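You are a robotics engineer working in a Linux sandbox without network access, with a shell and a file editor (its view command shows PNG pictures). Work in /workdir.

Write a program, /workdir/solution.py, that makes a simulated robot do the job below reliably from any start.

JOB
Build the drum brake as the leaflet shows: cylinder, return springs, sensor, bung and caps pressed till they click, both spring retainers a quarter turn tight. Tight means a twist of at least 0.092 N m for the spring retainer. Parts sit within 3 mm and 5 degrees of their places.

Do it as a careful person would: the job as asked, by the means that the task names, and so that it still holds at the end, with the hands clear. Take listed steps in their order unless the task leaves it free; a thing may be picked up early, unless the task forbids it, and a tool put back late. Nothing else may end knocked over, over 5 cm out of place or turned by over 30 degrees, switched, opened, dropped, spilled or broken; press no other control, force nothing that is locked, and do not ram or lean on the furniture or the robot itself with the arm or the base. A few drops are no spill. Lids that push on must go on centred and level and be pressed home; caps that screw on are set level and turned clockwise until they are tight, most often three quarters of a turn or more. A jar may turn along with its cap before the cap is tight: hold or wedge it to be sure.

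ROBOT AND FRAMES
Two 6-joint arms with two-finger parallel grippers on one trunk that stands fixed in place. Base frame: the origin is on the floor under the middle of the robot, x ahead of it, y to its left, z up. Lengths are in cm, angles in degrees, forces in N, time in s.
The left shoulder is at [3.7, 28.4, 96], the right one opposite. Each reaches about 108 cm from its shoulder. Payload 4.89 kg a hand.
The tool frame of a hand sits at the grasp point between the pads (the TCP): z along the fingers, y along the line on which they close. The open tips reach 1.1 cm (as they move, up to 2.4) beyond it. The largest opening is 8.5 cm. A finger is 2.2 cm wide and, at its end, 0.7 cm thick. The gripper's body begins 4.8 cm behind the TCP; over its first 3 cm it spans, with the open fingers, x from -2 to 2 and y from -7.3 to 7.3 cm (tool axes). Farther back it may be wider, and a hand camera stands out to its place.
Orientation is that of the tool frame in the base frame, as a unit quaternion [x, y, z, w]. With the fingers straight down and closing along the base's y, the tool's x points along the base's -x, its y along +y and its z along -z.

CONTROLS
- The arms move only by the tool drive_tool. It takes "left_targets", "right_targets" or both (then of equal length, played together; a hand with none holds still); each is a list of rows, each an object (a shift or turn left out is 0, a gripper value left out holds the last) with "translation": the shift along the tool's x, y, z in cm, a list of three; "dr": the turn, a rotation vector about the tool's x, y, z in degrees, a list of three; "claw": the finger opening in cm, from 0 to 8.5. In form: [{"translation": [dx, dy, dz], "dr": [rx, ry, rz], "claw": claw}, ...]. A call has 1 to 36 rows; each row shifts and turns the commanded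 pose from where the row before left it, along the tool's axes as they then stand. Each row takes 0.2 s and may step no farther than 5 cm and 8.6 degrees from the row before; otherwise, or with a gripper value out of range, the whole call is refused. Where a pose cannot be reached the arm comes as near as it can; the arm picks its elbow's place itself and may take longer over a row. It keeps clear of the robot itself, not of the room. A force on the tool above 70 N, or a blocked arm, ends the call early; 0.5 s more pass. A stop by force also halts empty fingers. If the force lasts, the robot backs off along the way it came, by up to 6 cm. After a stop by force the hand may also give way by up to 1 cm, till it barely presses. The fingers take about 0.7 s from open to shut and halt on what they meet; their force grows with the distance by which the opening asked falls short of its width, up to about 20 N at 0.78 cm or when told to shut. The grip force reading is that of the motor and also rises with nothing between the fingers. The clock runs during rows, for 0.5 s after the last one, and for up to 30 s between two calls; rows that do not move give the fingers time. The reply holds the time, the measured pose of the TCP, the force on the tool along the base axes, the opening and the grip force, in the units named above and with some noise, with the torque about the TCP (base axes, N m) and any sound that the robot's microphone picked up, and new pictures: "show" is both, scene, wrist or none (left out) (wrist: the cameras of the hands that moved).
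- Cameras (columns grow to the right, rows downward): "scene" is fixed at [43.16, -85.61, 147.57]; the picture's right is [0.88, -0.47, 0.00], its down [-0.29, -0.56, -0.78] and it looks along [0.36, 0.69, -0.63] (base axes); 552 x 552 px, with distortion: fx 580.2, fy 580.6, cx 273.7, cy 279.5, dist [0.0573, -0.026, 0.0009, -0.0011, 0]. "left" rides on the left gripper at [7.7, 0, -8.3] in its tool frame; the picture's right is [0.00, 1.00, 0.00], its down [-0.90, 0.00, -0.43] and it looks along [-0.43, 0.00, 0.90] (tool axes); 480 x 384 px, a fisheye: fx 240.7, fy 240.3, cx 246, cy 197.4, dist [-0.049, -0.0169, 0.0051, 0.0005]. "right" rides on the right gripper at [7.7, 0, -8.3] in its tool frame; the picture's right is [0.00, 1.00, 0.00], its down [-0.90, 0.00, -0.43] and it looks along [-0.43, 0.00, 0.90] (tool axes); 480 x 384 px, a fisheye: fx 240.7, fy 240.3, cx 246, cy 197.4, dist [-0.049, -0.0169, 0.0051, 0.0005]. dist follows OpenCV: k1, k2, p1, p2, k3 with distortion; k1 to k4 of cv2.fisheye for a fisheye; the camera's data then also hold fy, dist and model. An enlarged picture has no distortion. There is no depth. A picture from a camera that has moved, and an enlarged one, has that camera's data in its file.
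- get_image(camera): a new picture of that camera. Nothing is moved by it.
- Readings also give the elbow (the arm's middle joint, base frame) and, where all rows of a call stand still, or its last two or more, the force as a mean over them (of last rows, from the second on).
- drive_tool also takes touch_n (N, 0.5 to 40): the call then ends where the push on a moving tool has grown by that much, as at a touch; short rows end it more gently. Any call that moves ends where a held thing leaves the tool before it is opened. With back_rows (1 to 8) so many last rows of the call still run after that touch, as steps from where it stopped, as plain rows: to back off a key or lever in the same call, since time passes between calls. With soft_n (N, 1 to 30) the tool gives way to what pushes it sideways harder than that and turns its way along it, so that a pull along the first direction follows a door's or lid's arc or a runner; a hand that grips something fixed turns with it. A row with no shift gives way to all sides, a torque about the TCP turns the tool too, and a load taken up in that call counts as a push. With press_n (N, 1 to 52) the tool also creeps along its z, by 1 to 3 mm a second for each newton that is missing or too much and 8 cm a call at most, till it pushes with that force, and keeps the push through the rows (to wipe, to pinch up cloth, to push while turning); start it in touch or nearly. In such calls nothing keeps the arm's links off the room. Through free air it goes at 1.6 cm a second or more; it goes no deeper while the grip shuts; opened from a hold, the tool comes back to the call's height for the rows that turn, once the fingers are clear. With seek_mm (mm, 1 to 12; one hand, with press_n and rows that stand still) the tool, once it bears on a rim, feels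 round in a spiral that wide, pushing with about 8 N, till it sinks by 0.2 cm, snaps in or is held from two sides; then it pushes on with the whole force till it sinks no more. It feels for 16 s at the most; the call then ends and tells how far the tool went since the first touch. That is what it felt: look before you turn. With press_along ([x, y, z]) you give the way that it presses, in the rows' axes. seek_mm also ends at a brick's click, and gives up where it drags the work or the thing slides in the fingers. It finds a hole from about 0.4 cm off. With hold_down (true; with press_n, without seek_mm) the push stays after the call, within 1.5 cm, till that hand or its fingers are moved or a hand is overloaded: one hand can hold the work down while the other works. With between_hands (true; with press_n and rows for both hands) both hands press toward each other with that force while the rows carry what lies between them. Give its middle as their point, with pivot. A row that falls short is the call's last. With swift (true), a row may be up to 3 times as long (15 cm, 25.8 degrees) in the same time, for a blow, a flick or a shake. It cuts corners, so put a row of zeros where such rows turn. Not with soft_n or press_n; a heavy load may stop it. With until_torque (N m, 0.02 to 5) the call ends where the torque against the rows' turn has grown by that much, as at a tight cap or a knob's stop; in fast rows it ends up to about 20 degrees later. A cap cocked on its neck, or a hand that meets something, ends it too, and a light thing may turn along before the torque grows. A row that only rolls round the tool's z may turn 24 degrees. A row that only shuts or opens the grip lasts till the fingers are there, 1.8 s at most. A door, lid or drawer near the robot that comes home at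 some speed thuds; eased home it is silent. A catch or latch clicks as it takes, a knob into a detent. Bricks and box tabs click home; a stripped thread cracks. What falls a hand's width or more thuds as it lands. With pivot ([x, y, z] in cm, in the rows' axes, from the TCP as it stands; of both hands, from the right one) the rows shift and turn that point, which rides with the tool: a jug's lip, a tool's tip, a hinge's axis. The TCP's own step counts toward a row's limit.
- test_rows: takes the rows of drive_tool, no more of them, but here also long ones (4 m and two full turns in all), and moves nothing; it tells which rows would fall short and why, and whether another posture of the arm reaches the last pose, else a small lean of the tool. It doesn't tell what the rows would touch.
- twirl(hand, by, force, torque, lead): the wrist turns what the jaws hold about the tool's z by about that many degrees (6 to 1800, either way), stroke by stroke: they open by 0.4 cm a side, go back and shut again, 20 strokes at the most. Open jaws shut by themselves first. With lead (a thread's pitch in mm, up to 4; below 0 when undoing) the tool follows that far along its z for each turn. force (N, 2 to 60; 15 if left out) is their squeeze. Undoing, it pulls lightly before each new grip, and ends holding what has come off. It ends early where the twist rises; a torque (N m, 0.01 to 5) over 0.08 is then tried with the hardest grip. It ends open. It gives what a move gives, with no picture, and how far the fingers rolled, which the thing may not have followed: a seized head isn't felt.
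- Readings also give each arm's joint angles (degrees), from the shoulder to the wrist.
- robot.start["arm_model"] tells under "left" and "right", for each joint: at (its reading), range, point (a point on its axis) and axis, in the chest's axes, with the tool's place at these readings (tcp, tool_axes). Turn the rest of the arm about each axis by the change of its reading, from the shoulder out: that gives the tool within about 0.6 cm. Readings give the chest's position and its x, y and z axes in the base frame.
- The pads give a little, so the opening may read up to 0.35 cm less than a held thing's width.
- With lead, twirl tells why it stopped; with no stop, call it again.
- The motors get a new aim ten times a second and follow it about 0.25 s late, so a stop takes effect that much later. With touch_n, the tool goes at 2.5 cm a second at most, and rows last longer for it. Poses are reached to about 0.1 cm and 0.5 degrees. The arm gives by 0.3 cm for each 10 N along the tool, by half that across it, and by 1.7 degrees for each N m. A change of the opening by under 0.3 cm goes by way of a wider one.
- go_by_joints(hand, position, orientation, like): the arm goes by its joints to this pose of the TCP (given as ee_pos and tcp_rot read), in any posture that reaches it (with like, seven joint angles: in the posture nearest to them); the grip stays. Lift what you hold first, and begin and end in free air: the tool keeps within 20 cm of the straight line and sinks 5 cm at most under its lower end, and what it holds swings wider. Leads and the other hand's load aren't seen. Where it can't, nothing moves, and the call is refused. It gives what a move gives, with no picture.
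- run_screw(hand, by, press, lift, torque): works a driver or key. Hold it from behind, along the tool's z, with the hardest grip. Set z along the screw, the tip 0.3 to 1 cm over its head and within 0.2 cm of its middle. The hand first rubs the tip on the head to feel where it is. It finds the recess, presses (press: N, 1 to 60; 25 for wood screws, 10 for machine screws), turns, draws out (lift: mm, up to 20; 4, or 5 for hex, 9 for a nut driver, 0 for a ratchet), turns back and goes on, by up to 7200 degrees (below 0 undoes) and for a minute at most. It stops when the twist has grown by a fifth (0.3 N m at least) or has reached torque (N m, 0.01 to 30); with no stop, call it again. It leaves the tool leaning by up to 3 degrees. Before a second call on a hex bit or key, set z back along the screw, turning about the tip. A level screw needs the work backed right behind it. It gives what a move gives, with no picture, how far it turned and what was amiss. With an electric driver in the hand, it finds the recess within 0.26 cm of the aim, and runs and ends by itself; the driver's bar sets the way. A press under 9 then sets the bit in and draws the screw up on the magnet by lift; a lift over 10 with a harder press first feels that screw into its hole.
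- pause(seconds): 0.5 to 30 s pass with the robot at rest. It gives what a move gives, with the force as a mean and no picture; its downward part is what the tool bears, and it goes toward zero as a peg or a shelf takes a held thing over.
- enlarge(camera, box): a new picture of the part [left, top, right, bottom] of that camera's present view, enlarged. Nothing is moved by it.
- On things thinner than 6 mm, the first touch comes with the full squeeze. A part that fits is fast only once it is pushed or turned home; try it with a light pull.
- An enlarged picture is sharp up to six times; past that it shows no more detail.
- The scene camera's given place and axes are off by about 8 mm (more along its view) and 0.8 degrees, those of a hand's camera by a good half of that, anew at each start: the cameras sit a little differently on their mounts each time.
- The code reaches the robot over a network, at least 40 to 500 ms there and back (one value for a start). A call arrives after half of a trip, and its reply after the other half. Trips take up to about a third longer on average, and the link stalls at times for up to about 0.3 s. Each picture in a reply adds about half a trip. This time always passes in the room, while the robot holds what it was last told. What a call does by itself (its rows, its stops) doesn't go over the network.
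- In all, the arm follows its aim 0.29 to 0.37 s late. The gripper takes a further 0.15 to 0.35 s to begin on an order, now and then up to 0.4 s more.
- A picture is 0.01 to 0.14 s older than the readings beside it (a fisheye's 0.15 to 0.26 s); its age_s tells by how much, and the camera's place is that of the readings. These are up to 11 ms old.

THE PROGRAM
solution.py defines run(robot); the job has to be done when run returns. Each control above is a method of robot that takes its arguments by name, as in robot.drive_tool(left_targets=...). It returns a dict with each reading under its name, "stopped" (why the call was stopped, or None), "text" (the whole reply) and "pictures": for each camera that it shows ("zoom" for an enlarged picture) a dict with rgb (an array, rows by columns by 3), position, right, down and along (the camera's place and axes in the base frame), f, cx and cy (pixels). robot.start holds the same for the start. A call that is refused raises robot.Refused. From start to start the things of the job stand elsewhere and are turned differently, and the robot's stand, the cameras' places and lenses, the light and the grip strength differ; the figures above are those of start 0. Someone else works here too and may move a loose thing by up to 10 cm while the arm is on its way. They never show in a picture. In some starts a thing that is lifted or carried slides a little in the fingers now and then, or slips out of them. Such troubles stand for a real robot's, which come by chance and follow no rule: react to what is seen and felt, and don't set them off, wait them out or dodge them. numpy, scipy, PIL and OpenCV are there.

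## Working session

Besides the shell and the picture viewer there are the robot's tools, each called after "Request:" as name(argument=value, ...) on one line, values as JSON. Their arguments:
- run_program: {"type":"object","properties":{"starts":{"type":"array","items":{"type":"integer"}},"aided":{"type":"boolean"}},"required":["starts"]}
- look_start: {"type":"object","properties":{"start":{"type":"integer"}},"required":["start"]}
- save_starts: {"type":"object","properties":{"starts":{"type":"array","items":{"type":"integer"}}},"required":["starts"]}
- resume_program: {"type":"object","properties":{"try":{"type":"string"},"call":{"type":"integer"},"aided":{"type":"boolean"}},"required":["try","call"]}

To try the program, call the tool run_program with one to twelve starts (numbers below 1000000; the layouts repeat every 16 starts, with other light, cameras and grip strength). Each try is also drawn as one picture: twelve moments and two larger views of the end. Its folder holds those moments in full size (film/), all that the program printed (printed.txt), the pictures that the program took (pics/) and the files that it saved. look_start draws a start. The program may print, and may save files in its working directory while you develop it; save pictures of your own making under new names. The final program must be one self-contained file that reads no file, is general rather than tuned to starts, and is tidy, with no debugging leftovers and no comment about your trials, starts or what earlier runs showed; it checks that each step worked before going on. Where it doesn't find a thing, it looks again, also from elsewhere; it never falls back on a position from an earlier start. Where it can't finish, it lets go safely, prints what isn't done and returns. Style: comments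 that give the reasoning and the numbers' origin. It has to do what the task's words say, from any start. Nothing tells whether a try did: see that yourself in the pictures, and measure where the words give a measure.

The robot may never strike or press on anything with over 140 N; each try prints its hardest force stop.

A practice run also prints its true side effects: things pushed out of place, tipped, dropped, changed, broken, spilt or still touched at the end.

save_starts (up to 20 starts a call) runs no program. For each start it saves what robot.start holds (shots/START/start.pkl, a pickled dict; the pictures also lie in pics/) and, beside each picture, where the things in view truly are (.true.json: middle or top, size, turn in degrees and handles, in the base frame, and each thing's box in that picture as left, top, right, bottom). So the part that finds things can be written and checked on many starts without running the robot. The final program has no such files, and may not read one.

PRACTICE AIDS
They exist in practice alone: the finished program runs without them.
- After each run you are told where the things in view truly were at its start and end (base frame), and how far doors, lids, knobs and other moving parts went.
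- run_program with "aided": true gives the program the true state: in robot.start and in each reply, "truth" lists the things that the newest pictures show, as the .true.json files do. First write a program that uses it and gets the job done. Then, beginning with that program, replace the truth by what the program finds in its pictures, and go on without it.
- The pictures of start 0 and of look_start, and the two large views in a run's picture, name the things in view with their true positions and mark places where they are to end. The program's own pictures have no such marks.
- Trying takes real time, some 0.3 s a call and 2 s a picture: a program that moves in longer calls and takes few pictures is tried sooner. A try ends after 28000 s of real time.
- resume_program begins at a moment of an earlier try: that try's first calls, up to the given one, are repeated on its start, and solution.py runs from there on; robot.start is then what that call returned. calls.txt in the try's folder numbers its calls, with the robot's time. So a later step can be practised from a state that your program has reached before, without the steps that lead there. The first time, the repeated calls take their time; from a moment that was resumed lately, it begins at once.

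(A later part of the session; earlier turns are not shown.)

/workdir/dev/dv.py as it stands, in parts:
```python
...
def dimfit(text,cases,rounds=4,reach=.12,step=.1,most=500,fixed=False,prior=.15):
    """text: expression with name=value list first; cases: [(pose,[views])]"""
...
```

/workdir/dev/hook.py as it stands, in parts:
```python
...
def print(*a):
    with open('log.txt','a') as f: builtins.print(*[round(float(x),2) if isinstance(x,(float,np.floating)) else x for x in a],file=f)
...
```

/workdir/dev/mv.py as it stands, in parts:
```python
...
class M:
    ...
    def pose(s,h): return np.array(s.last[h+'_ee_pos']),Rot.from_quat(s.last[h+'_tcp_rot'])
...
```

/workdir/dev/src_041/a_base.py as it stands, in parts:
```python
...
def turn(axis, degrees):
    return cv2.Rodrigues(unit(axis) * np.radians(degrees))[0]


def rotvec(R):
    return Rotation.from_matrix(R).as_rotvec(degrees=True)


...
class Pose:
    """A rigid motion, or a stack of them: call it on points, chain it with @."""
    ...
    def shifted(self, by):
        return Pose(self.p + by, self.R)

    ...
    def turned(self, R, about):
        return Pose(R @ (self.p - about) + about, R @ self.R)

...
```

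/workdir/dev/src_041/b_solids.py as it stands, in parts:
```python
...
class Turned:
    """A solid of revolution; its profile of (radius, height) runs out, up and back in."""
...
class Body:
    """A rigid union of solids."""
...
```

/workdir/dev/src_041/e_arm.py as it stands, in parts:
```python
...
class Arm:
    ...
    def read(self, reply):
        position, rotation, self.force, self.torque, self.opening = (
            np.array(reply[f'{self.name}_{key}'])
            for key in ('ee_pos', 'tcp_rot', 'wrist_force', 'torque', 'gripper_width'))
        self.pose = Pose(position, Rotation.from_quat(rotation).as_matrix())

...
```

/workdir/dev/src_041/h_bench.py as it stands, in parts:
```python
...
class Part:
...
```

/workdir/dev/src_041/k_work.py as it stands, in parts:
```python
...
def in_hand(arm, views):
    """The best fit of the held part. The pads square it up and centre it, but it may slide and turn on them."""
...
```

```bash
cd /workdir; cat > dev/capcases.py <<'E'
def capcases(tag='pivotca',kind=CAP):
    cases=[]
    for d in sorted(glob.glob('/workdir/runs/039*')+glob.glob('/workdir/runs/04*')):
        fs=sorted(glob.glob(d+f'/*{tag}_inspect*'))
        for a,b in zip(fs[::2],fs[1::2]):
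            vs=[lw(a),lw(b)];T=vs[0].tool
            rs=[v.ray(np.array(v.rgb.shape[:2])/2) for v in vs]
            A=sum(np.eye(3)-np.outer(r,r) for r in rs);bb=sum((np.eye(3)-np.outer(r,r))@v.eye.p for v,r in zip(vs,rs))
            c=np.linalg.solve(A,bb);out=[]
            for dg in range(-45,46,15):
                g=Pose((0,0,0),T.R@turn(Y,180+dg));g=g.shifted(c-g(kind.body.centre))
                f=Fit(kind.body,g,vs,belief=(g,T.R,(.6,.1,.6,.3,.3,.3)),most=300);out.append((f.score,dg,g,f))
            s,dg,g,f=max(out,key=lambda t:t[0])
            if s>.5: cases.append((a[14:29],vs,dg,g,f.pose,s))
    return cases
E
./dv <<'E'
exec(open('capcases.py').read())
C=capcases();print([(c[2],round(c[5],2)) for c in C])
cs=[(c[4],c[1]) for c in C[::2]]
dimfit('r=.745,h=.91,r2=.635,H=1;[Turned([(0.3,0),(r,0),(r,h),(r2,H),(0,H),(0,.7),(.3,.7)])]',cs,reach=.07)
for g in (.56,.62,.68):
    dimfit(f'r=.745,h=.91,r2=.635,H=1,g={g};[Turned([(0.3,0),(r,0),(r,g),(r-.01,g),(r-.01,h),(r2,H),(0,H),(0,.7),(.3,.7)])]',cs,reach=.07)
E
sed -n 140,230p src/b_solids.py
```

```text
[(0, 0.6), (15, 0.65), (0, 0.57), (15, 0.64), (0, 0.63), (15, 0.61), (0, 0.62), (0, 0.64), (0, 0.65), (0, 0.62), (-15, 0.65), (15, 0.63), (0, 0.55), (0, 0.61), (0, 0.6), (0, 0.63), (0, 0.67), (0, 0.58), (15, 0.6), (15, 0.59), (15, 0.59), (15, 0.57), (15, 0.63), (-15, 0.7), (15, 0.62), (0, 0.64), (15, 0.57), (15, 0.67), (15, 0.71), (0, 0.62), (30, 0.67), (0, 0.62), (0, 0.63), (0, 0.61), (0, 0.72), (15, 0.66), (0, 0.63), (15, 0.59), (0, 0.6), (15, 0.63), (15, 0.63), (15, 0.62), (15, 0.6), (15, 0.61), (15, 0.61), (15, 0.57), (0, 0.65), (0, 0.64), (0, 0.57), (15, 0.67), (0, 0.64), (15, 0.56), (0, 0.65), (15, 0.62), (-15, 0.69), (0, 0.64), (15, 0.66), (15, 0.68), (15, 0.64)]
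r=0.738, h=0.873, r2=0.628, H=0.976 [0.62 0.61 0.66 0.68 0.7  0.7  0.64 0.59 0.7  0.71 0.62 0.73 0.66 0.64 0.77 0.7  0.63 0.76 0.65 0.69 0.7  0.7  0.66 0.7  0.57 0.65 0.68 0.72 0.7  0.71] [array([80.348, -5.056, 84.519]), array([ 80.557, -14.929,  84.4  ])]
r=0.739, h=0.880, r2=0.628, H=0.977, g=0.574 [0.58 0.6  0.62 0.63 0.65 0.67 0.61 0.61 0.63 0.66 0.57 0.67 0.61 0.6  0.64 0.59 0.59 0.74 0.62 0.63 0.66 0.62 0.63 0.66 0.58 0.61 0.67 0.65 0.67 0.68] [array([80.361, -5.05 , 84.519]), array([ 80.547, -14.922,  84.403])]
r=0.739, h=0.881, r2=0.628, H=0.977, g=0.599 [0.6  0.6  0.63 0.63 0.65 0.67 0.62 0.61 0.64 0.67 0.56 0.68 0.61 0.59 0.66 0.63 0.61 0.74 0.6  0.63 0.65 0.62 0.63 0.67 0.59 0.62 0.69 0.65 0.67 0.68] [array([80.36 , -5.043, 84.519]), array([ 80.546, -14.922,  84.4  ])]
r=0.740, h=0.880, r2=0.627, H=0.976, g=0.610 [0.58 0.6  0.62 0.64 0.66 0.66 0.6  0.6  0.62 0.67 0.57 0.68 0.61 0.6  0.65 0.64 0.59 0.74 0.57 0.6  0.66 0.62 0.62 0.66 0.57 0.63 0.7  0.66 0.66 0.69] [array([80.36 , -5.046, 84.516]), array([ 80.55 , -14.922,  84.399])]

def peg(x, y, bottom, top, radius):
    """An upright pin with a blunt point."""
    return Turned([(0, bottom), (radius, bottom), (radius, top - 0.25), (0.4 * radius, top), (0, top)], (x, y, 0))


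def ring(x, y, bottom, top, inner, outer):
    return Turned([(inner, bottom), (outer, bottom), (outer, top), (inner, top)], (x, y, 0))


def band(inner, outer, first, last):
    """Outline of a piece of a ring."""
    return np.vstack([arc((0, 0), outer, first, last), arc((0, 0), inner, last, first)])


def lattice(*axes):
    return np.stack(np.meshgrid(*axes, indexing='ij'), -1).reshape(-1, len(axes))


def surface(solids, step):
    """Points all over the faces of these solids, at most a step apart."""
    found = []
    for solid in solids:
        xs, ys, zs = (np.linspace(a, b, int((b - a) / step) + 2) for a, b in zip(solid.low, solid.high))
        for z in zs:
            layer = lattice(xs, ys, [z])
            depth = -solid.distance(layer)
            found.append(solid.pose(layer[(depth > -0.03) & (depth < 0.09)]).astype(np.float32))
    return np.vstack(found)


class Body:
    """A rigid union of solids."""

    def __init__(self, solids, step=0.1):
        self.solids, self.step = solids, step
        corners = np.array([s.pose(list(itertools.product(*zip(s.low, s.high)))) for s in solids])
        self.lows, self.highs = corners.min(1), corners.max(1)
        self.low, self.high = self.lows.min(0), self.highs.max(0)
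        self.centre = (self.low + self.high) / 2

    def distance(self, points, reach=FAR):
        """Signed distance of points, cut off at reach."""
        flat = points.reshape(-1, 3)
        result = np.full(len(flat), reach)
        if len(flat):
            columns = np.ascontiguousarray(flat.T)
            close = ((self.lows - reach < columns.max(1)) & (self.highs + reach > columns.min(1))).all(1)
            for i in np.flatnonzero(close):
                near = np.flatnonzero(((columns > self.lows[i, :, None] - reach)
                                       & (columns < self.highs[i, :, None] + reach)).all(0))
                solid = self.solids[i]
                local = (flat[near] - solid.pose.p) @ solid.pose.R
                result[near] = np.minimum(result[near], solid.distance(local))
        return result.reshape(points.shape[:-1])

    def edges(self):
        rows = []
        for solid in self.solids:
            local = np.vstack(list(solid.edges(self.step))) @ solid.pose.R.T
            local[:, 0] += solid.pose.p
            rows.append(local)
        rows = np.vstack(rows)
        return rows[self.distance(rows[:, 0], 0.0) > -0.03].astype(np.float32)

    def skin(self):
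        """Points all over the edges and the round faces, about 2 mm apart."""
        points = self.edges[:, 0].astype(float)
        return points[np.unique(np.round(points / max(0.2, self.step)), axis=0, return_index=True)[1]]

    def shell(self):
        return surface(self.solids, 0.1)

    def core(self):
        """Points spread evenly through the inside."""
        points = np.random.default_rng(0).uniform(self.low, self.high, (40000, 3))
        return points[self.distance(points, 0.0) < -0.03][:4000]

    def radius(self):
        return norm(self.skin - self.centre).max()

    def hides(self, points, eye, length):
        """Which points this body covers, as seen from eye; the steps are finer than any sheet is thick."""
        steps = np.r_[0.06, 0.14, np.arange(0.25, length, 0.17)]
        rays = points[:, None] + steps[:, None] * unit(eye - points)[:, None]
        return self.distance(rays, 0.0).min(1) < -0.01
```

```bash
cd /workdir; ./dv <<'E'
exec(open('capcases.py').read())
C=capcases()
B2=Body([Turned([(0.3,0),(.74,0),(.74,.875),(.63,.98),(0,.98),(0,.7),(.3,.7)])])
def ih(body,pose,T,views,two):
    across,closing,ahead=T.R.T
    slid = [pose.shifted(x * across + z * ahead) for x, z in ((0, 0.5), (0, 1), (0, -0.5), (0.6, 0), (-0.6, 0), (1.2, 0), (-1.2, 0))]
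    swung = [pose.turned(turn(closing, degrees), T(2 * Z)) for degrees in (6, -6, 15, -15, 30, -30, 55, -55)]
    fit, *others = (Fit(body, guess, views, belief=(guess, T.R, (0.6, 0.1, 0.6, 20, 20, 5)), most=300) for guess in [pose, *slid, *swung])
    if two:
        others.append(fit)
        sq=Fit(body,pose,views,belief=(pose,T.R,(.6,.1,.6,.3,.3,.3)),most=300).pose
        fit=Fit(body,sq,views,(.12,.08),belief=(pose,T.R,(0.6, 0.1, 0.6, 20, 20, 5)),most=300)
    return max([fit, *others], key=lambda one: one.score * min(0.5 + one.seen, 1) + 0.04 * (one is fit))
for name,b,two in (('old',CAP.body,0),('dims',B2,0),('two',CAP.body,1),('both',B2,1)):
    r=[];s=[]
    for n,vs,dg,g,p,sc in C:
        f=ih(b,g,vs[0].tool,vs,two);r.append(round(rotvec(vs[0].tool.R.T@f.pose.R@g.R.T@vs[0].tool.R)[1]));s.append(f.score)
    print(name,np.mean(s).round(3),sorted(r))
E
```

```text
old 0.628 [-12, -11, -11, -11, -11, -10, -10, -10, -10, -9, -9, -8, -8, -7, -6, -5, -2, -2, -2, -2, -2, -1, -1, -1, -1, -1, -1, -1, -1, -1, -1, -1, 0, 0, 0, 0, 0, 0, 0, 0, 0, 0, 0, 0, 0, 0, 0, 0, 0, 0, 0, 0, 0, 0, 0, 1, 1, 1, 1]
dims 0.668 [-11, -9, -9, -2, -1, -1, -1, -1, -1, -1, -1, -1, -1, -1, -1, -1, -1, -1, -1, -1, -1, -1, -1, -1, -1, -1, -1, 0, 0, 0, 0, 0, 0, 0, 0, 0, 0, 0, 0, 0, 0, 0, 0, 0, 0, 0, 0, 0, 0, 0, 0, 0, 0, 0, 0, 1, 1, 1, 1]
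two 0.634 [-2, -2, -2, -2, -2, -2, -1, -1, -1, -1, -1, -1, -1, -1, -1, -1, -1, -1, -1, -1, -1, -1, -1, -1, -1, -1, -1, -1, 0, 0, 0, 0, 0, 0, 0, 0, 0, 0, 0, 0, 0, 0, 0, 0, 0, 0, 0, 0, 0, 0, 0, 0, 0, 0, 0, 1, 1, 1, 1]
both 0.672 [-2, -2, -2, -1, -1, -1, -1, -1, -1, -1, -1, -1, -1, -1, -1, -1, -1, -1, -1, -1, -1, -1, -1, -1, -1, -1, -1, -1, -1, -1, 0, 0, 0, 0, 0, 0, 0, 0, 0, 0, 0, 0, 0, 0, 0, 0, 0, 0, 0, 0, 0, 0, 0, 0, 0, 1, 1, 1, 1]
```

```bash
cd /workdir; ./dv <<'E'
sub('k_','''    body, pose, (across, closing, ahead) = arm.part.body, arm.part.pose, arm.pose.R.T
    slid =''','''    def fitted(guess, reaches=(0.4, 0.15, 0.08), play=20):
        return Fit(arm.part.body, guess, views, reaches, belief=(guess, arm.pose.R, (0.6, 0.1, 0.6, play, play, play / 4)), most=300)

    pose, (across, closing, ahead) = arm.part.pose, arm.pose.R.T
    likely = [fitted(pose), fitted(fitted(pose, play=0.3).pose, (0.12, 0.08))]  # a coarse fit may tip a squat part by mistake
    slid =''')
sub('k_','''    fit, *others = (Fit(body, guess, views, belief=(guess, arm.pose.R, (0.6, 0.1, 0.6, 20, 20, 5)), most=300)
                    for guess in [pose, *slid, *swung])
    return max([fit, *others], key=lambda one: one.score * min(0.5 + one.seen, 1) + 0.04 * (one is fit))
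''','''    return max([*likely, *map(fitted, slid + swung)], key=lambda one: one.score * min(0.5 + one.seen, 1) + 0.04 * (one in likely))
''')
sub('c_shapes','[(0.3, 0), (0.745, 0), (0.745, 0.91), (0.635, 1), (0, 1), (0, 0.7), (0.3, 0.7)]','[(0.3, 0), (0.74, 0), (0.74, 0.875), (0.63, 0.98), (0, 0.98), (0, 0.7), (0.3, 0.7)]')
sub('c_toparts','[(0, 0.91, 0.745)]','[(0, 0.9, 0.74)]')
E
./dv <<'E'
exec(open('capcases.py').read())
import types
for tag,kind in (('pivotca',CAP),('springr',RETAINER),('hold-do',HOLD_DOWN)):
  C=capcases(tag,kind);r=[]
  for n,vs,dg,g,p,sc in C:
    f=in_hand(types.SimpleNamespace(part=Part(kind,g,0),pose=vs[0].tool),vs);r.append(round(rotvec(vs[0].tool.R.T@f.pose.R@g.R.T@vs[0].tool.R)[1]))
  print(sorted(r))
E
./build; ./build dev; for d in runs/040_start71 runs/040_start75 runs/040_start76 runs/039_start68; do echo $d; awk '/== pivot cap/,0' $d/log.txt | grep -v "pre\|slid\|step\|follow" | cut -c1-110; done
```

```text
[-2, -2, -2, -1, -1, -1, -1, -1, -1, -1, -1, -1, -1, -1, -1, -1, -1, -1, -1, -1, -1, -1, -1, -1, -1, -1, -1, -1, -1, -1, 0, 0, 0, 0, 0, 0, 0, 0, 0, 0, 0, 0, 0, 0, 0, 0, 0, 0, 0, 0, 0, 0, 0, 0, 0, 0, 1, 1, 1, 4]
[-4, -3, -2, -2, -1, -1, -1, -1, -1, -1, -1, -1, -1, -1, -1, -1, -1, -1, -1, -1, -1, -1, -1, -1, -1, -1, -1, 0, 0, 0, 0, 0, 0, 0, 0, 0, 0, 0, 0, 0, 0, 0, 0, 0, 0, 0, 0, 0, 0, 0, 1, 1, 1, 1, 1, 1, 8]
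[-16, -11, -10, -7, -5, -4, -4, -3, -3, -3, -3, -3, -2, -2, -2, -2, -2, -2, -2, -2, -2, -1, -1, -1, -1, -1, -1, -1, -1, -1, 0, 0, 0, 0, 0, 0, 0, 1, 1, 1, 1, 2]
2323 lines; longest 138
runs/040_start71
== pivot cap 753 1964.5 pic 183
  insp 0.65 0.53 0.94 [-0.02  0.03 -0.08] [ 1.46  0.15 -0.25] w 1.5
   down [-0.03  0.02  0.1 ] [0.6 0.2 0.8] 
  ## 769 2005.0 snap None 8.52 1.5
   p6 [ 0.   -0.05  0.03] [-1.  -2.1  6. ] CLICK
  check 0.66 [0.03 0.01 0.05] [1.52 0.64 0.  ]
== pivot cap 775 2017.8 pic 189
  insp 0.6 0.54 0.92 [-0.04 -0.03  0.01] [ 2.26 -1.67 -0.12] w 1.49
   enter [0.01 0.04 0.09] [-0.6  0.2  0.8] False
    4.5 [ 0.01 -0.12  0.11] [-0.2  2.8 -0.8] False
    6 [ 0.03 -0.1  -0.11] [1.1 2.9 7. ] False
    1 [ 0.04 -0.1  -0.1 ] [-1.2  3.1  1.2] False
   back [ 0.06  0.15 -0.07] [-0.9 -2.   0.9] False
  ## 801 2078.7 snap None 8.52 1.49
    4.5 [ 0.02 -0.06 -0.08] [2.2 6.4 2.3] True
    6 [ 0.01 -0.06 -0.09] [2.  4.8 5.8] True
    1 [ 0.01 -0.06 -0.08] [2.  5.3 1.2] True
   back [ 0.01 -0.05 -0.08] [0.  5.6 0.4] True
   down [ 0.01 -0.05 -0.08] [0.  5.6 0.4] CLICK
  ## 805 2087.8 pop None 8.52 2.41
  ## 810 2107.2 snap None 0.02 2.41
   top pivot cap 8 [ 0.07 -0.26 -0.08] True
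  pawl 0.63 [0.45 0.2  1.64]
  check 0.82 [ 0.05 -0.01 -0.02] [0.77 0.3  0.  ]
The brake is built.
   tilts [('e piston', 89), ('e piston', 98), ('ivot cap', 1)]
== END 821 2132.2 cpu 125.03 MB 274
runs/040_start75
== pivot cap 751 1697.2 pic 185
  insp 0.6 0.56 0.98 [-0.05 -0.1   0.03] [ 0.7  -0.78  0.23] w 1.49
   down [-0.03  0.01  0.09] [-0.5  0.9  0.4] 
  ## 767 1739.9 snap None 8.51 1.49
   p6 [-0.02 -0.01 -0.07] [0.2 1.6 5.1] CLICK
  check 0.78 [ 0.03 -0.07 -0.03] [ 0.81 -0.44  0.  ]
== pivot cap 773 1750.0 pic 191
  insp 0.64 0.62 0.93 [-0.01  0.01 -0.04] [ 0.21 -1.24  0.18] w 1.5
   enter [-0.05 -0.06  0.09] [1.6 1.3 0.9] False
    4.5 [-0.06 -0.13  0.08] [1.8 4.5 1.7] False
  ## 791 1797.3 snap None 8.51 1.5
    6 [-0.08 -0.07 -0.03] [3.8 5.7 6.1] True
    1 [-0.09 -0.11 -0.01] [2.8 2.6 0.1] True
  ## 793 1800.5 pop None 8.51 1.5
   back [-0.05  0.02  0.06] [ 0.2 -0.4 -0.3] False
    4.5 [-0.09 -0.16  0.09] [1.7 6.4 0.3] False
  ## 798 1808.1 snap None 8.51 1.5
    6 [-0.05 -0.11 -0.01] [1.7 5.6 6.5] True
    1 [-0.05 -0.11 -0.01] [ 2.1  5.  -0.7] True
  ## 800 1811.2 pop None 8.51 1.5
   back [-0.07  0.02  0.07] [ 0.7 -1.3 -0.3] False
    4.5 [-0.09 -0.15  0.05] [3.3 6.3 2. ] False
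  ## 806 1820.2 snap None 8.51 1.5
    6 [-0.06 -0.11 -0.02] [1.3 5.9 6.2] True
    1 [-0.06 -0.11 -0.02] [3.  5.9 0.6] True
   back [-0.06 -0.11 -0.02] [3.6 5.5 0.3] True
   down [-0.06 -0.11 -0.02] [3.6 5.5 0.3] CLICK
  pawl 0.63 [ 3.82  2.77 -0.92]
!! TROUBLE 814 1834.5 pic 197 [] [array([ 58.09,  55.97, 103.83]), array([88.82, -6.3 , 89.2 ])] truly [[85.2,
pivot cap: the pawl under it is not flat
  ## 825 1851.3 pop None 8.51 1.46
  insp 0.61 0.6 0.93 [-0.05  0.01  0.02] [-0.49 -1.11 -0.  ] w 1.46
   enter [-0.02 -0.03  0.03] [0.3 0.3 1.4] False
    4.5 [-0.   -0.17  0.08] [-0.3  5.4  0.3] False
  ## 836 1882.8 snap None 8.51 1.46
    6 [-0.04 -0.11 -0.08] [0.9 5.4 6.8] True
    1 [-0.03 -0.11 -0.08] [1.2 6.4 2.2] True
   back [-0.04 -0.13 -0.08] [ 2.3  6.3 -1.1] True
   down [-0.04 -0.13 -0.08] [ 2.3  6.3 -1.1] CLICK
  pawl 0.61 [ 0.79  0.93 -0.69]
  check 0.82 [ 0.08 -0.05 -0.02] [ 0.29  0.92 -0.  ]
The brake is built.
   tilts [('e piston', 11), ('e piston', 18), ('ter pawl', 1)]
== END 850 1908.4 cpu 118.82 MB 286
runs/040_start76
== pivot cap 740 1765.2 pic 176
  insp 0.72 0.61 1.0 [-0.04 -0.06 -0.03] [ 0.14 -0.89  0.15] w 1.5
  ## 756 1811.3 snap stopped in row 5 (right hand): the force on the tool changed by as much as was asked; the
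   down [ 0.05 -0.06  0.04] [ 0.   0.  -5.7] CLICK
  ## 757 1813.6 pop None 8.51 5.0
  ## 761 1823.5 snap None 8.51 0.0
   top pivot cap 8 [-0.04  0.04 -0.08] True
  check 0.79 [ 0.1   0.04 -0.03] [0.23 0.14 0.  ]
== pivot cap 766 1832.6 pic 182
  insp 0.66 0.61 0.96 [-0.09  0.05  0.05] [-2.18 -0.7  -0.07] w 1.49
   enter [-0.   -0.05  0.08] [ 0.1  0.6 -0.3] False
    4.5 [-0.02 -0.1   0.09] [ 1.1  4.1 -0.4] False
  ## 788 1885.8 snap None 8.51 1.49
    6 [-0.04 -0.03 -0.07] [1.6 3.5 7.3] True
    1 [-0.02 -0.03 -0.06] [ 1.3  6.7 -0.4] True
   back [-0.01 -0.03 -0.06] [3.1 5.2 0.1] True
   down [-0.01 -0.03 -0.06] [3.1 5.2 0.1] CLICK
  pawl 0.65 [1.98 0.5  0.08]
  check 0.81 [ 0.09 -0.05 -0.03] [ 0.95  0.49 -0.  ]
The brake is built.
   tilts [('e piston', 2), ('e piston', 16), ('ter pawl', 1)]
== END 802 1912.8 cpu 113.41 MB 275
runs/039_start68
== pivot cap 723 2001.3 pic 191
  insp 0.64 0.57 0.98 [-0.06 -0.    0.  ] [-0.21 -0.02  0.19] w 1.47
   down [ 0.1  -0.06  0.08] [-1.4 -1.9  2.1] 
  ## 739 2047.5 snap None 8.53 1.47
   p6 [ 0.09 -0.13  0.06] [-1.5 -1.3  5.8] CLICK
  check 0.75 [0.08 0.04 0.11] [0.02 1.62 0.  ]
== pivot cap 745 2057.6 pic 197
  insp 0.6 0.57 0.96 [-0.03  0.02  0.  ] [-3.4  -0.03 -0.05] w 1.48
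   enter [-0.03 -0.01  0.07] [0.3 0.3 0.4] False
    4.5 [-0.06 -0.13  0.11] [0.8 6.  0.9] False
    6 [-0.03 -0.11 -0.04] [-0.7  3.1  6.6] False
    1 [-0.05 -0.12 -0.04] [0.5 4.7 1. ] False
  ## 767 2113.4 snap None 8.53 1.48
   back [-0.02  0.02 -0.03] [-0.1  3.  -0.2] True
   down [-0.02  0.02 -0.03] [-0.1  3.  -0.2] CLICK
  ## 768 2115.2 pop None 8.53 3.5
  ## 772 2125.8 snap None 8.53 0.0
   top pivot cap 8 [ 0.02  0.01 -0.09] True
  ## 773 2127.7 pop None 8.53 0.0
!! TROUBLE 773 2127.7 pic 201 [] [array([ 58.13,  56.24, 103.97]), array([85.11, -2.58, 86.42])] truly [[85.3,
pivot cap: it did not click
  insp 0.62 0.61 0.94 [-0.07  0.04 -0.07] [-3.2  -0.73 -0.01] w 1.47
   enter [ 0.09 -0.    0.06] [-0.7  0.   0.3] False
    4.5 [ 0.04 -0.14  0.07] [1.  2.8 1.5] False
    6 [ 0.05 -0.15 -0.04] [-2.   2.7  6.5] False
    1 [ 0.04 -0.16 -0.04] [0.5 2.8 1.7] False
  ## 800 2191.4 snap None 8.53 1.47
   back [ 0.04 -0.11 -0.04] [-0.4  3.9  1.2] True
   down [ 0.04 -0.11 -0.04] [-0.4  3.9  1.2] CLICK
  ## 801 2193.1 pop None 8.53 3.48
  ## 805 2205.6 snap None 8.53 0.0
   top pivot cap 8 [-0.06  0.12 -0.08] True
  ## 806 2207.3 pop None 8.53 0.0
!! TROUBLE 806 2207.3 pic 207 [] [array([ 58.36,  56.09, 103.82]), array([85.24, -2.74, 86.52])] truly [[85.3,
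pivot cap: it did not click
  insp 0.58 0.55 0.96 [-0.05 -0.04 -0.1 ] [-0.56  0.31 -0.01] w 1.5
   enter [0.01 0.04 0.13] [1.3 0.7 0.3] False
    4.5 [-0.   -0.14  0.13] [0.  3.6 0.1] False
    6 [-0.06 -0.15  0.04] [2.2 5.4 4.2] False
    1 [-0.05 -0.14  0.09] [0.6 4.  1.6] False
   back [-0.08  0.09  0.08] [-0.1 -1.9  1.1] False
    4.5 [-0.07 -0.14  0.1 ] [0.8 5.5 1.2] False
    6 [-0.09 -0.13  0.02] [0.5 3.2 5.9] False
    1 [-0.08 -0.14  0.11] [0.6 4.4 0.7] False
   back [-0.07  0.07  0.1 ] [-0.4 -1.2  0.1] False
    4.5 [-0.09 -0.11  0.1 ] [ 1.2  3.7 -0.1] False
    6 [-0.08 -0.14  0.03] [0.2 2.5 6.2] False
    1 [-0.07 -0.14  0.08] [1.6 4.2 2.1] False
  ## 853 2304.7 snap None 8.53 1.5
   back [-0.04  0.03  0.04] [0.3 0.1 2.8] True
   down [-0.04  0.03  0.04] [0.3 0.1 2.8] CLICK
  pawl 0.66 [ 4.5   2.55 -0.3 ]
!! TROUBLE 859 2316.2 pic 215 [] [array([ 57.93,  55.89, 103.84]), array([86.51, -1.02, 89.51])] truly [[85.2,
pivot cap: the pawl under it is not flat
  ## 870 2338.1 pop None 8.53 1.47
  insp 0.63 0.58 0.93 [-0.06  0.03  0.01] [ 1.21  0.2  -0.01] w 1.47
   enter [ 0.09 -0.01  0.06] [-0.3  0.9  1.4] False
  ## 883 2373.7 snap None 8.53 1.47
    4.5 [ 0.02 -0.07  0.04] [2.9 4.9 1.9] True
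    6 [ 0.03 -0.04  0.02] [1.2 4.3 5.2] True
    1 [ 0.03 -0.04  0.02] [0.4 5.5 0.5] True
   back [ 0.01 -0.04  0.02] [ 1.4  4.  -1.8] True
   down [ 0.01 -0.04  0.02] [ 1.4  4.  -1.8] CLICK
  pawl 0.65 [3.39 1.36 0.05]
  check 0.84 [-0.01 -0.04  0.02] [0.35 0.91 0.  ]
The brake is built.
   tilts [('e piston', 11), ('e piston', 3), ('ter pawl', 3), ('ivot cap', 1)]
== END 898 2404.8 cpu 124.5 MB 285
```

Request:
run_program(starts=[93,94,95,96,97,98,99,100], aided=true)

```text
start 93: the program ran to its end; ended at 1680 s after 703 calls; force stops 0; side effects: none; picture: runs/043_start93/film.png
truly, at the start (base frame, cm): brake piston middle [61.7, 25.1, 75.2], turned -82.0 degrees; brake piston middle [70.1, 39.8, 76.2], turned -82.0 degrees; silver brake shoe middle [84.5, 17.5, 75.9], turned -85.0 degrees; blue brake shoe middle [80.9, -23.0, 75.9], turned 76.0 degrees; adjuster strut middle [64.4, 44.8, 75.5], turned -90.0 degrees; yellow hold-down spring middle [71.3, -47.4, 74.7], turned -13.0 degrees; yellow hold-down spring middle [70.3, -38.0, 76.1], turned 33.0 degrees; handbrake lever middle [73.2, -53.3, 74.6], turned 64.0 degrees; adjuster pawl middle [62.3, -48.1, 74.3], turned -103.0 degrees; wheel cylinder middle [99.2, 41.9, 76.1], turned 130.0 degrees; red return spring middle [76.8, 43.0, 75.8], turned 96.0 degrees; green return spring middle [82.0, 33.1, 76.2], turned 166.0 degrees; spring retainer middle [87.7, -54.8, 74.4], turned -135.0 degrees; spring retainer middle [71.0, -10.8, 74.4], turned 89.0 degrees; white pivot cap middle [98.0, -47.8, 74.5], turned -55.0 degrees; white pivot cap middle [62.7, -23.5, 74.5], turned 78.0 degrees
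truly, at the end (base frame, cm): brake piston middle [89.3, 1.5, 79.1], turned 90.0 degrees; brake piston middle [89.3, -3.6, 79.1], turned -91.0 degrees; silver brake shoe middle [80.0, 5.3, 79.2], turned -90.0 degrees; blue brake shoe middle [80.1, -7.4, 79.2], turned -91.0 degrees; adjuster strut middle [83.5, -1.1, 79.4], turned -89.0 degrees; yellow hold-down spring middle [79.6, -10.2, 80.4], turned -158.0 degrees; yellow hold-down spring middle [79.7, 8.1, 80.4], turned 148.0 degrees; handbrake lever middle [80.6, -7.0, 79.9], turned -90.0 degrees; adjuster pawl middle [83.8, 5.1, 79.9], turned -90.0 degrees; wheel cylinder middle [89.3, -1.0, 78.4], turned 90.0 degrees; red return spring middle [86.1, -1.0, 79.5], turned -90.0 degrees; green return spring middle [73.9, -1.0, 79.5], turned 90.0 degrees; spring retainer middle [79.7, -10.2, 82.0], turned -174.0 degrees; spring retainer middle [79.7, 8.2, 82.0], turned -35.0 degrees; white pivot cap middle [85.3, 7.3, 81.0], turned 40.0 degrees; white pivot cap middle [85.3, -9.5, 81.0], turned -10.0 degrees

start 94: the program ran to its end; ended at 1882 s after 710 calls; force stops 0; side effects: none; picture: runs/043_start94/film.png
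truly, at the start (base frame, cm): brake piston middle [88.7, 42.7, 75.2], turned -116.0 degrees; brake piston middle [71.5, 37.5, 76.2], turned 76.0 degrees; silver brake shoe middle [72.6, 6.9, 75.9], turned -83.0 degrees; blue brake shoe middle [88.8, -23.6, 75.9], turned -87.0 degrees; adjuster strut middle [80.4, 26.8, 76.7], turned 5.0 degrees; yellow hold-down spring middle [66.8, -6.8, 75.1], turned 159.0 degrees; yellow hold-down spring middle [62.7, -29.0, 75.1], turned -87.0 degrees; handbrake lever middle [108.0, -34.0, 74.6], turned 22.0 degrees; adjuster pawl middle [90.4, -40.8, 75.3], turned -112.0 degrees; wheel cylinder middle [70.1, 18.3, 76.1], turned 60.0 degrees; red return spring middle [64.4, 39.3, 75.1], turned -107.0 degrees; green return spring middle [78.5, 35.7, 75.5], turned 111.0 degrees; spring retainer middle [73.7, -19.5, 74.4], turned 155.0 degrees; spring retainer middle [66.3, -34.4, 75.0], turned -6.0 degrees; white pivot cap middle [100.8, -52.4, 74.5], turned 5.0 degrees; white pivot cap middle [78.8, -46.0, 75.5], turned 97.0 degrees
truly, at the end (base frame, cm): brake piston middle [89.3, -8.5, 79.1], turned -90.0 degrees; brake piston middle [89.3, -3.5, 79.1], turned 90.0 degrees; silver brake shoe middle [80.0, 0.3, 79.2], turned -90.0 degrees; blue brake shoe middle [80.0, -12.3, 79.2], turned -90.0 degrees; adjuster strut middle [83.5, -6.0, 79.4], turned -90.0 degrees; yellow hold-down spring middle [79.7, 3.1, 80.4], turned -113.0 degrees; yellow hold-down spring middle [79.7, -15.2, 80.4], turned -36.0 degrees; handbrake lever middle [80.6, -11.9, 79.9], turned -90.0 degrees; adjuster pawl middle [83.8, 0.1, 79.9], turned -90.0 degrees; wheel cylinder middle [89.3, -6.0, 78.4], turned 90.0 degrees; red return spring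 middle [86.1, -6.0, 79.5], turned 90.0 degrees; green return spring middle [73.9, -6.0, 79.5], turned 90.0 degrees; spring retainer middle [79.7, 3.2, 82.0], turned 14.0 degrees; spring retainer middle [79.7, -15.2, 82.0], turned -164.0 degrees; white pivot cap middle [85.3, 2.3, 81.0], turned 41.0 degrees; white pivot cap middle [85.3, -14.4, 81.0], turned 126.0 degrees

start 95: the program ran to its end; ended at 2150 s after 792 calls; force stops 0; side effects: none; picture: runs/043_start95/film.png
truly, at the start (base frame, cm): brake piston middle [70.4, 33.8, 76.2], turned 175.0 degrees; brake piston middle [90.1, 42.6, 75.2], turned -139.0 degrees; silver brake shoe middle [80.5, 13.7, 75.9], turned -82.0 degrees; blue brake shoe middle [76.9, -24.0, 75.9], turned 93.0 degrees; adjuster strut middle [98.8, 26.6, 74.8], turned 101.0 degrees; yellow hold-down spring middle [81.5, -39.1, 76.1], turned 24.0 degrees; handbrake lever middle [96.7, -37.8, 74.6], turned 18.0 degrees; adjuster pawl middle [75.4, -57.9, 74.3], turned 6.0 degrees; wheel cylinder middle [61.8, 31.6, 76.1], turned 117.0 degrees; red return spring middle [79.6, 35.1, 75.9], turned -40.0 degrees; green return spring middle [96.1, 7.7, 74.9], turned -107.0 degrees; spring retainer middle [90.5, -49.1, 75.4], turned -149.0 degrees; spring retainer middle [67.0, -15.3, 74.4], turned 73.0 degrees; white pivot cap middle [71.0, -44.9, 75.5], turned -154.0 degrees; white pivot cap middle [78.6, -52.2, 74.5], turned -69.0 degrees; orange speed sensor middle [62.7, 16.4, 76.0], turned 53.0 degrees
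truly, at the end (base frame, cm): brake piston middle [89.3, -3.5, 79.1], turned 90.0 degrees; brake piston middle [89.3, -8.6, 79.1], turned -91.0 degrees; silver brake shoe middle [80.1, 0.3, 79.2], turned -90.0 degrees; blue brake shoe middle [80.0, -12.3, 79.2], turned -90.0 degrees; adjuster strut middle [83.5, -6.0, 79.4], turned -90.0 degrees; yellow hold-down spring middle [79.7, 3.2, 80.4], turned -170.0 degrees; yellow hold-down spring middle [79.7, -15.2, 80.4], turned 98.0 degrees; handbrake lever middle [80.6, -12.1, 79.9], turned -89.0 degrees; adjuster pawl middle [83.8, 0.1, 79.9], turned -90.0 degrees; wheel cylinder middle [89.3, -6.0, 78.4], turned 90.0 degrees; red return spring middle [86.1, -6.0, 79.5], turned -90.0 degrees; green return spring middle [73.9, -6.0, 79.5], turned 90.0 degrees; spring retainer middle [79.7, -15.2, 82.0], turned 83.0 degrees; spring retainer middle [79.7, 3.2, 82.0], turned -17.0 degrees; white pivot cap middle [85.3, -14.4, 81.0], turned -131.0 degrees; white pivot cap middle [85.4, 2.4, 81.0], turned 152.0 degrees

start 96: the program ran to its end; ended at 1818 s after 743 calls; force stops 0; side effects: none; picture: runs/043_start96/film.png
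truly, at the start (base frame, cm): brake piston middle [77.3, 47.5, 75.2], turned 116.0 degrees; brake piston middle [61.2, 45.0, 75.2], turned -76.0 degrees; silver brake shoe middle [83.1, 12.5, 75.9], turned -99.0 degrees; blue brake shoe middle [73.5, -14.8, 75.9], turned -130.0 degrees; adjuster strut middle [79.5, 36.5, 76.7], turned -90.0 degrees; yellow hold-down spring middle [85.7, -58.2, 75.1], turned 80.0 degrees; yellow hold-down spring middle [93.4, -19.8, 75.1], turned -131.0 degrees; handbrake lever middle [103.8, -40.3, 74.6], turned 40.0 degrees; adjuster pawl middle [89.6, -36.8, 75.3], turned 86.0 degrees; wheel cylinder middle [101.3, 30.0, 76.1], turned -99.0 degrees; red return spring middle [83.6, 36.2, 75.5], turned -96.0 degrees; green return spring middle [95.4, 43.6, 75.2], turned -157.0 degrees; spring retainer middle [73.6, -50.9, 74.4], turned 51.0 degrees; spring retainer middle [77.7, -28.1, 74.4], turned 73.0 degrees; white pivot cap middle [87.8, -51.7, 74.5], turned -141.0 degrees; white pivot cap middle [92.4, -50.2, 74.5], turned 119.0 degrees
truly, at the end (base frame, cm): brake piston middle [89.3, 1.5, 79.1], turned 90.0 degrees; brake piston middle [89.3, -3.5, 79.1], turned -91.0 degrees; silver brake shoe middle [80.0, 5.3, 79.2], turned -90.0 degrees; blue brake shoe middle [80.1, -7.3, 79.2], turned -90.0 degrees; adjuster strut middle [83.6, -1.0, 79.4], turned -90.0 degrees; yellow hold-down spring middle [79.7, -10.2, 80.4], turned -170.0 degrees; yellow hold-down spring middle [79.6, 8.2, 80.4], turned -68.0 degrees; handbrake lever middle [80.6, -6.9, 79.9], turned -90.0 degrees; adjuster pawl middle [83.9, 5.1, 79.9], turned -88.0 degrees; wheel cylinder middle [89.3, -1.0, 78.4], turned -90.0 degrees; red return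 spring middle [86.1, -1.0, 79.5], turned -90.0 degrees; green return spring middle [73.9, -1.0, 79.5], turned -90.0 degrees; spring retainer middle [79.7, -10.2, 82.0], turned -2.0 degrees; spring retainer middle [79.7, 8.2, 82.0], turned 115.0 degrees; white pivot cap middle [85.3, 7.3, 81.0], turned -48.0 degrees; white pivot cap middle [85.3, -9.4, 81.0], turned 75.0 degrees

start 97: the program ran to its end; ended at 1818 s after 731 calls; force stops 0; side effects: none; picture: runs/043_start97/film.png
truly, at the start (base frame, cm): brake piston middle [66.2, 12.3, 75.2], turned 118.0 degrees; brake piston middle [63.1, -4.3, 75.2], turned 18.0 degrees; silver brake shoe middle [81.5, 4.9, 75.9], turned -106.0 degrees; blue brake shoe middle [80.8, -27.9, 75.9], turned -79.0 degrees; adjuster strut middle [80.2, 25.7, 75.8], turned -3.0 degrees; yellow hold-down spring middle [65.2, -61.9, 75.1], turned -32.0 degrees; yellow hold-down spring middle [60.6, -32.6, 75.1], turned 2.0 degrees; handbrake lever middle [79.5, -43.9, 75.6], turned 172.0 degrees; adjuster pawl middle [65.9, -47.0, 74.7], turned 36.0 degrees; wheel cylinder middle [100.8, 28.8, 76.1], turned -13.0 degrees; red return spring middle [70.8, 34.4, 75.8], turned 35.0 degrees; green return spring middle [96.5, 17.8, 74.9], turned 100.0 degrees; spring retainer middle [76.5, -61.9, 74.4], turned 59.0 degrees; spring retainer middle [86.3, -39.0, 75.0], turned -1.0 degrees; white pivot cap middle [76.3, -56.4, 74.5], turned 46.0 degrees; white pivot cap middle [88.9, -45.2, 75.5], turned 90.0 degrees
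truly, at the end (base frame, cm): brake piston middle [89.3, -13.5, 79.1], turned -91.0 degrees; brake piston middle [89.3, -8.5, 79.1], turned 90.0 degrees; silver brake shoe middle [80.0, -4.7, 79.2], turned -90.0 degrees; blue brake shoe middle [80.0, -17.3, 79.2], turned -90.0 degrees; adjuster strut middle [83.4, -11.0, 79.4], turned -90.0 degrees; yellow hold-down spring middle [79.6, -20.2, 80.4], turned 39.0 degrees; yellow hold-down spring middle [79.7, -1.9, 80.4], turned 93.0 degrees; handbrake lever middle [80.6, -17.1, 79.9], turned -90.0 degrees; adjuster pawl middle [83.7, -4.8, 79.9], turned -90.0 degrees; wheel cylinder middle [89.3, -11.0, 78.4], turned -90.0 degrees; red return spring middle [86.1, -11.0, 79.5], turned -90.0 degrees; green return spring middle [73.9, -11.0, 79.5], turned 90.0 degrees; spring retainer middle [79.7, -20.2, 82.0], turned -14.0 degrees; spring retainer middle [79.7, -1.8, 82.0], turned -131.0 degrees; white pivot cap middle [85.3, -2.7, 81.0], turned -12.0 degrees; white pivot cap middle [85.3, -19.4, 81.0], turned 108.0 degrees

start 98: the program ran to its end; ended at 1838 s after 718 calls; force stops 0; side effects: none; picture: runs/043_start98/film.png
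truly, at the start (base frame, cm): brake piston middle [61.5, 22.4, 75.2], turned 86.0 degrees; brake piston middle [70.5, 44.5, 75.2], turned 71.0 degrees; silver brake shoe middle [73.5, 12.9, 75.9], turned -96.0 degrees; blue brake shoe middle [79.5, -28.3, 75.9], turned -85.0 degrees; adjuster strut middle [79.8, 29.6, 76.2], turned -24.0 degrees; yellow hold-down spring middle [86.0, -55.5, 75.1], turned -96.0 degrees; yellow hold-down spring middle [71.7, -55.8, 75.1], turned 65.0 degrees; handbrake lever middle [105.2, -43.5, 74.6], turned 68.0 degrees; adjuster pawl middle [96.0, -28.8, 74.3], turned -53.0 degrees; wheel cylinder middle [65.2, 43.4, 76.1], turned -69.0 degrees; red return spring middle [99.7, 33.7, 75.1], turned -143.0 degrees; green return spring middle [82.1, 36.8, 75.8], turned -169.0 degrees; spring retainer middle [75.1, -49.7, 75.4], turned -10.0 degrees; spring retainer middle [69.5, -45.5, 75.4], turned -97.0 degrees; white pivot cap middle [61.4, -23.4, 74.5], turned -161.0 degrees; white pivot cap middle [62.3, -31.4, 74.5], turned -19.0 degrees
truly, at the end (base frame, cm): brake piston middle [89.3, -3.5, 79.1], turned 90.0 degrees; brake piston middle [89.3, -8.5, 79.1], turned -90.0 degrees; silver brake shoe middle [80.0, 0.3, 79.2], turned -90.0 degrees; blue brake shoe middle [80.0, -12.3, 79.2], turned -90.0 degrees; adjuster strut middle [83.4, -6.0, 79.4], turned -90.0 degrees; yellow hold-down spring middle [79.6, 3.2, 80.4], turned 9.0 degrees; yellow hold-down spring middle [79.7, -15.2, 80.4], turned -156.0 degrees; handbrake lever middle [80.5, -12.0, 79.9], turned -90.0 degrees; adjuster pawl middle [83.8, 0.1, 79.9], turned -89.0 degrees; wheel cylinder middle [89.3, -6.0, 78.4], turned 90.0 degrees; red return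 spring middle [86.1, -6.0, 79.5], turned -90.0 degrees; green return spring middle [73.9, -6.0, 79.5], turned 90.0 degrees; spring retainer middle [79.7, -15.2, 82.0], turned -74.0 degrees; spring retainer middle [79.7, 3.2, 82.0], turned -163.0 degrees; white pivot cap middle [85.3, -14.4, 81.1], turned 168.0 degrees; white pivot cap middle [85.2, 2.4, 81.0], turned 91.0 degrees

start 99: the program ran to its end; ended at 1788 s after 729 calls; force stops 0; side effects: none; picture: runs/043_start99/film.png
truly, at the start (base frame, cm): brake piston middle [81.5, 52.0, 75.3], turned 77.0 degrees; brake piston middle [84.4, 35.4, 76.2], turned -32.0 degrees; silver brake shoe middle [83.0, 20.0, 75.9], turned -94.0 degrees; blue brake shoe middle [82.6, -10.5, 75.9], turned -91.0 degrees; adjuster strut middle [62.8, 27.2, 74.8], turned 124.0 degrees; yellow hold-down spring middle [89.6, -34.6, 76.1], turned 52.0 degrees; yellow hold-down spring middle [66.9, 1.8, 75.1], turned -80.0 degrees; handbrake lever middle [84.8, -49.3, 74.6], turned 57.0 degrees; adjuster pawl middle [74.9, -31.9, 75.3], turned 152.0 degrees; wheel cylinder middle [69.9, 55.5, 76.1], turned 55.0 degrees; red return spring middle [98.2, 44.6, 74.9], turned -80.0 degrees; green return spring middle [88.7, 49.7, 75.4], turned -139.0 degrees; spring retainer middle [66.2, -20.8, 74.4], turned -71.0 degrees; spring retainer middle [98.2, -32.1, 74.4], turned 5.0 degrees; white pivot cap middle [66.9, -15.8, 74.5], turned 129.0 degrees; white pivot cap middle [89.6, -25.1, 75.5], turned -12.0 degrees
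truly, at the end (base frame, cm): brake piston middle [89.3, 1.5, 79.1], turned -89.0 degrees; brake piston middle [89.3, 6.5, 79.1], turned 90.0 degrees; silver brake shoe middle [79.9, 10.3, 79.2], turned -90.0 degrees; blue brake shoe middle [79.9, -2.4, 79.2], turned -90.0 degrees; adjuster strut middle [83.4, 4.0, 79.4], turned -90.0 degrees; yellow hold-down spring middle [79.6, -5.2, 80.4], turned 142.0 degrees; yellow hold-down spring middle [79.7, 13.1, 80.4], turned 7.0 degrees; handbrake lever middle [80.5, -2.0, 79.9], turned -90.0 degrees; adjuster pawl middle [83.8, 10.1, 79.9], turned -88.0 degrees; wheel cylinder middle [89.3, 4.0, 78.4], turned -89.0 degrees; red return spring middle [86.1, 4.0, 79.5], turned -90.0 degrees; green return spring middle [73.9, 4.0, 79.5], turned -90.0 degrees; spring retainer middle [79.7, 13.2, 82.0], turned -142.0 degrees; spring retainer middle [79.7, -5.2, 82.0], turned -77.0 degrees; white pivot cap middle [85.2, 12.3, 81.0], turned 147.0 degrees; white pivot cap middle [85.2, -4.4, 81.0], turned 4.0 degrees

start 100: the program ran to its end; ended at 2141 s after 821 calls; force stops 0; side effects: none; picture: runs/043_start100/film.png
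truly, at the start (base frame, cm): brake piston middle [61.9, 24.2, 75.2], turned 158.0 degrees; brake piston middle [73.9, 38.0, 75.2], turned 158.0 degrees; silver brake shoe middle [64.4, -6.8, 75.9], turned -27.0 degrees; blue brake shoe middle [75.7, -27.3, 75.9], turned -94.0 degrees; adjuster strut middle [80.1, 15.6, 75.3], turned 121.0 degrees; yellow hold-down spring middle [61.9, -31.3, 75.1], turned 94.0 degrees; yellow hold-down spring middle [90.8, -35.6, 75.1], turned 133.0 degrees; handbrake lever middle [96.7, -63.4, 74.6], turned 103.0 degrees; adjuster pawl middle [66.2, -59.6, 74.3], turned 147.0 degrees; wheel cylinder middle [97.5, 23.7, 76.1], turned -17.0 degrees; red return spring middle [86.4, 33.7, 75.9], turned -102.0 degrees; green return spring middle [100.3, 14.3, 74.9], turned -88.0 degrees; spring retainer middle [78.6, -59.9, 74.4], turned -116.0 degrees; spring retainer middle [66.4, -36.2, 74.4], turned 0.0 degrees; white pivot cap middle [97.5, -29.3, 74.5], turned -169.0 degrees; white pivot cap middle [79.6, -51.3, 75.5], turned 124.0 degrees
truly, at the end (base frame, cm): brake piston middle [89.3, -8.5, 79.1], turned 90.0 degrees; brake piston middle [89.3, -13.5, 79.1], turned -90.0 degrees; silver brake shoe middle [80.0, -4.7, 79.2], turned -90.0 degrees; blue brake shoe middle [80.0, -17.3, 79.2], turned -90.0 degrees; adjuster strut middle [83.4, -11.0, 79.4], turned -90.0 degrees; yellow hold-down spring middle [79.7, -1.8, 80.4], turned 168.0 degrees; yellow hold-down spring middle [79.7, -20.2, 80.4], turned -140.0 degrees; handbrake lever middle [80.5, -17.0, 79.9], turned -89.0 degrees; adjuster pawl middle [83.8, -4.9, 79.8], turned -89.0 degrees; wheel cylinder middle [89.3, -11.0, 78.4], turned -90.0 degrees;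 red return spring middle [86.1, -11.0, 79.5], turned 90.0 degrees; green return spring middle [73.9, -11.0, 79.5], turned -90.0 degrees; spring retainer middle [79.7, -20.2, 82.0], turned -179.0 degrees; spring retainer middle [79.7, -1.8, 82.0], turned -65.0 degrees; white pivot cap middle [85.2, -19.4, 81.1], turned 130.0 degrees; white pivot cap middle [85.3, -2.6, 81.1], turned 146.0 degrees
```

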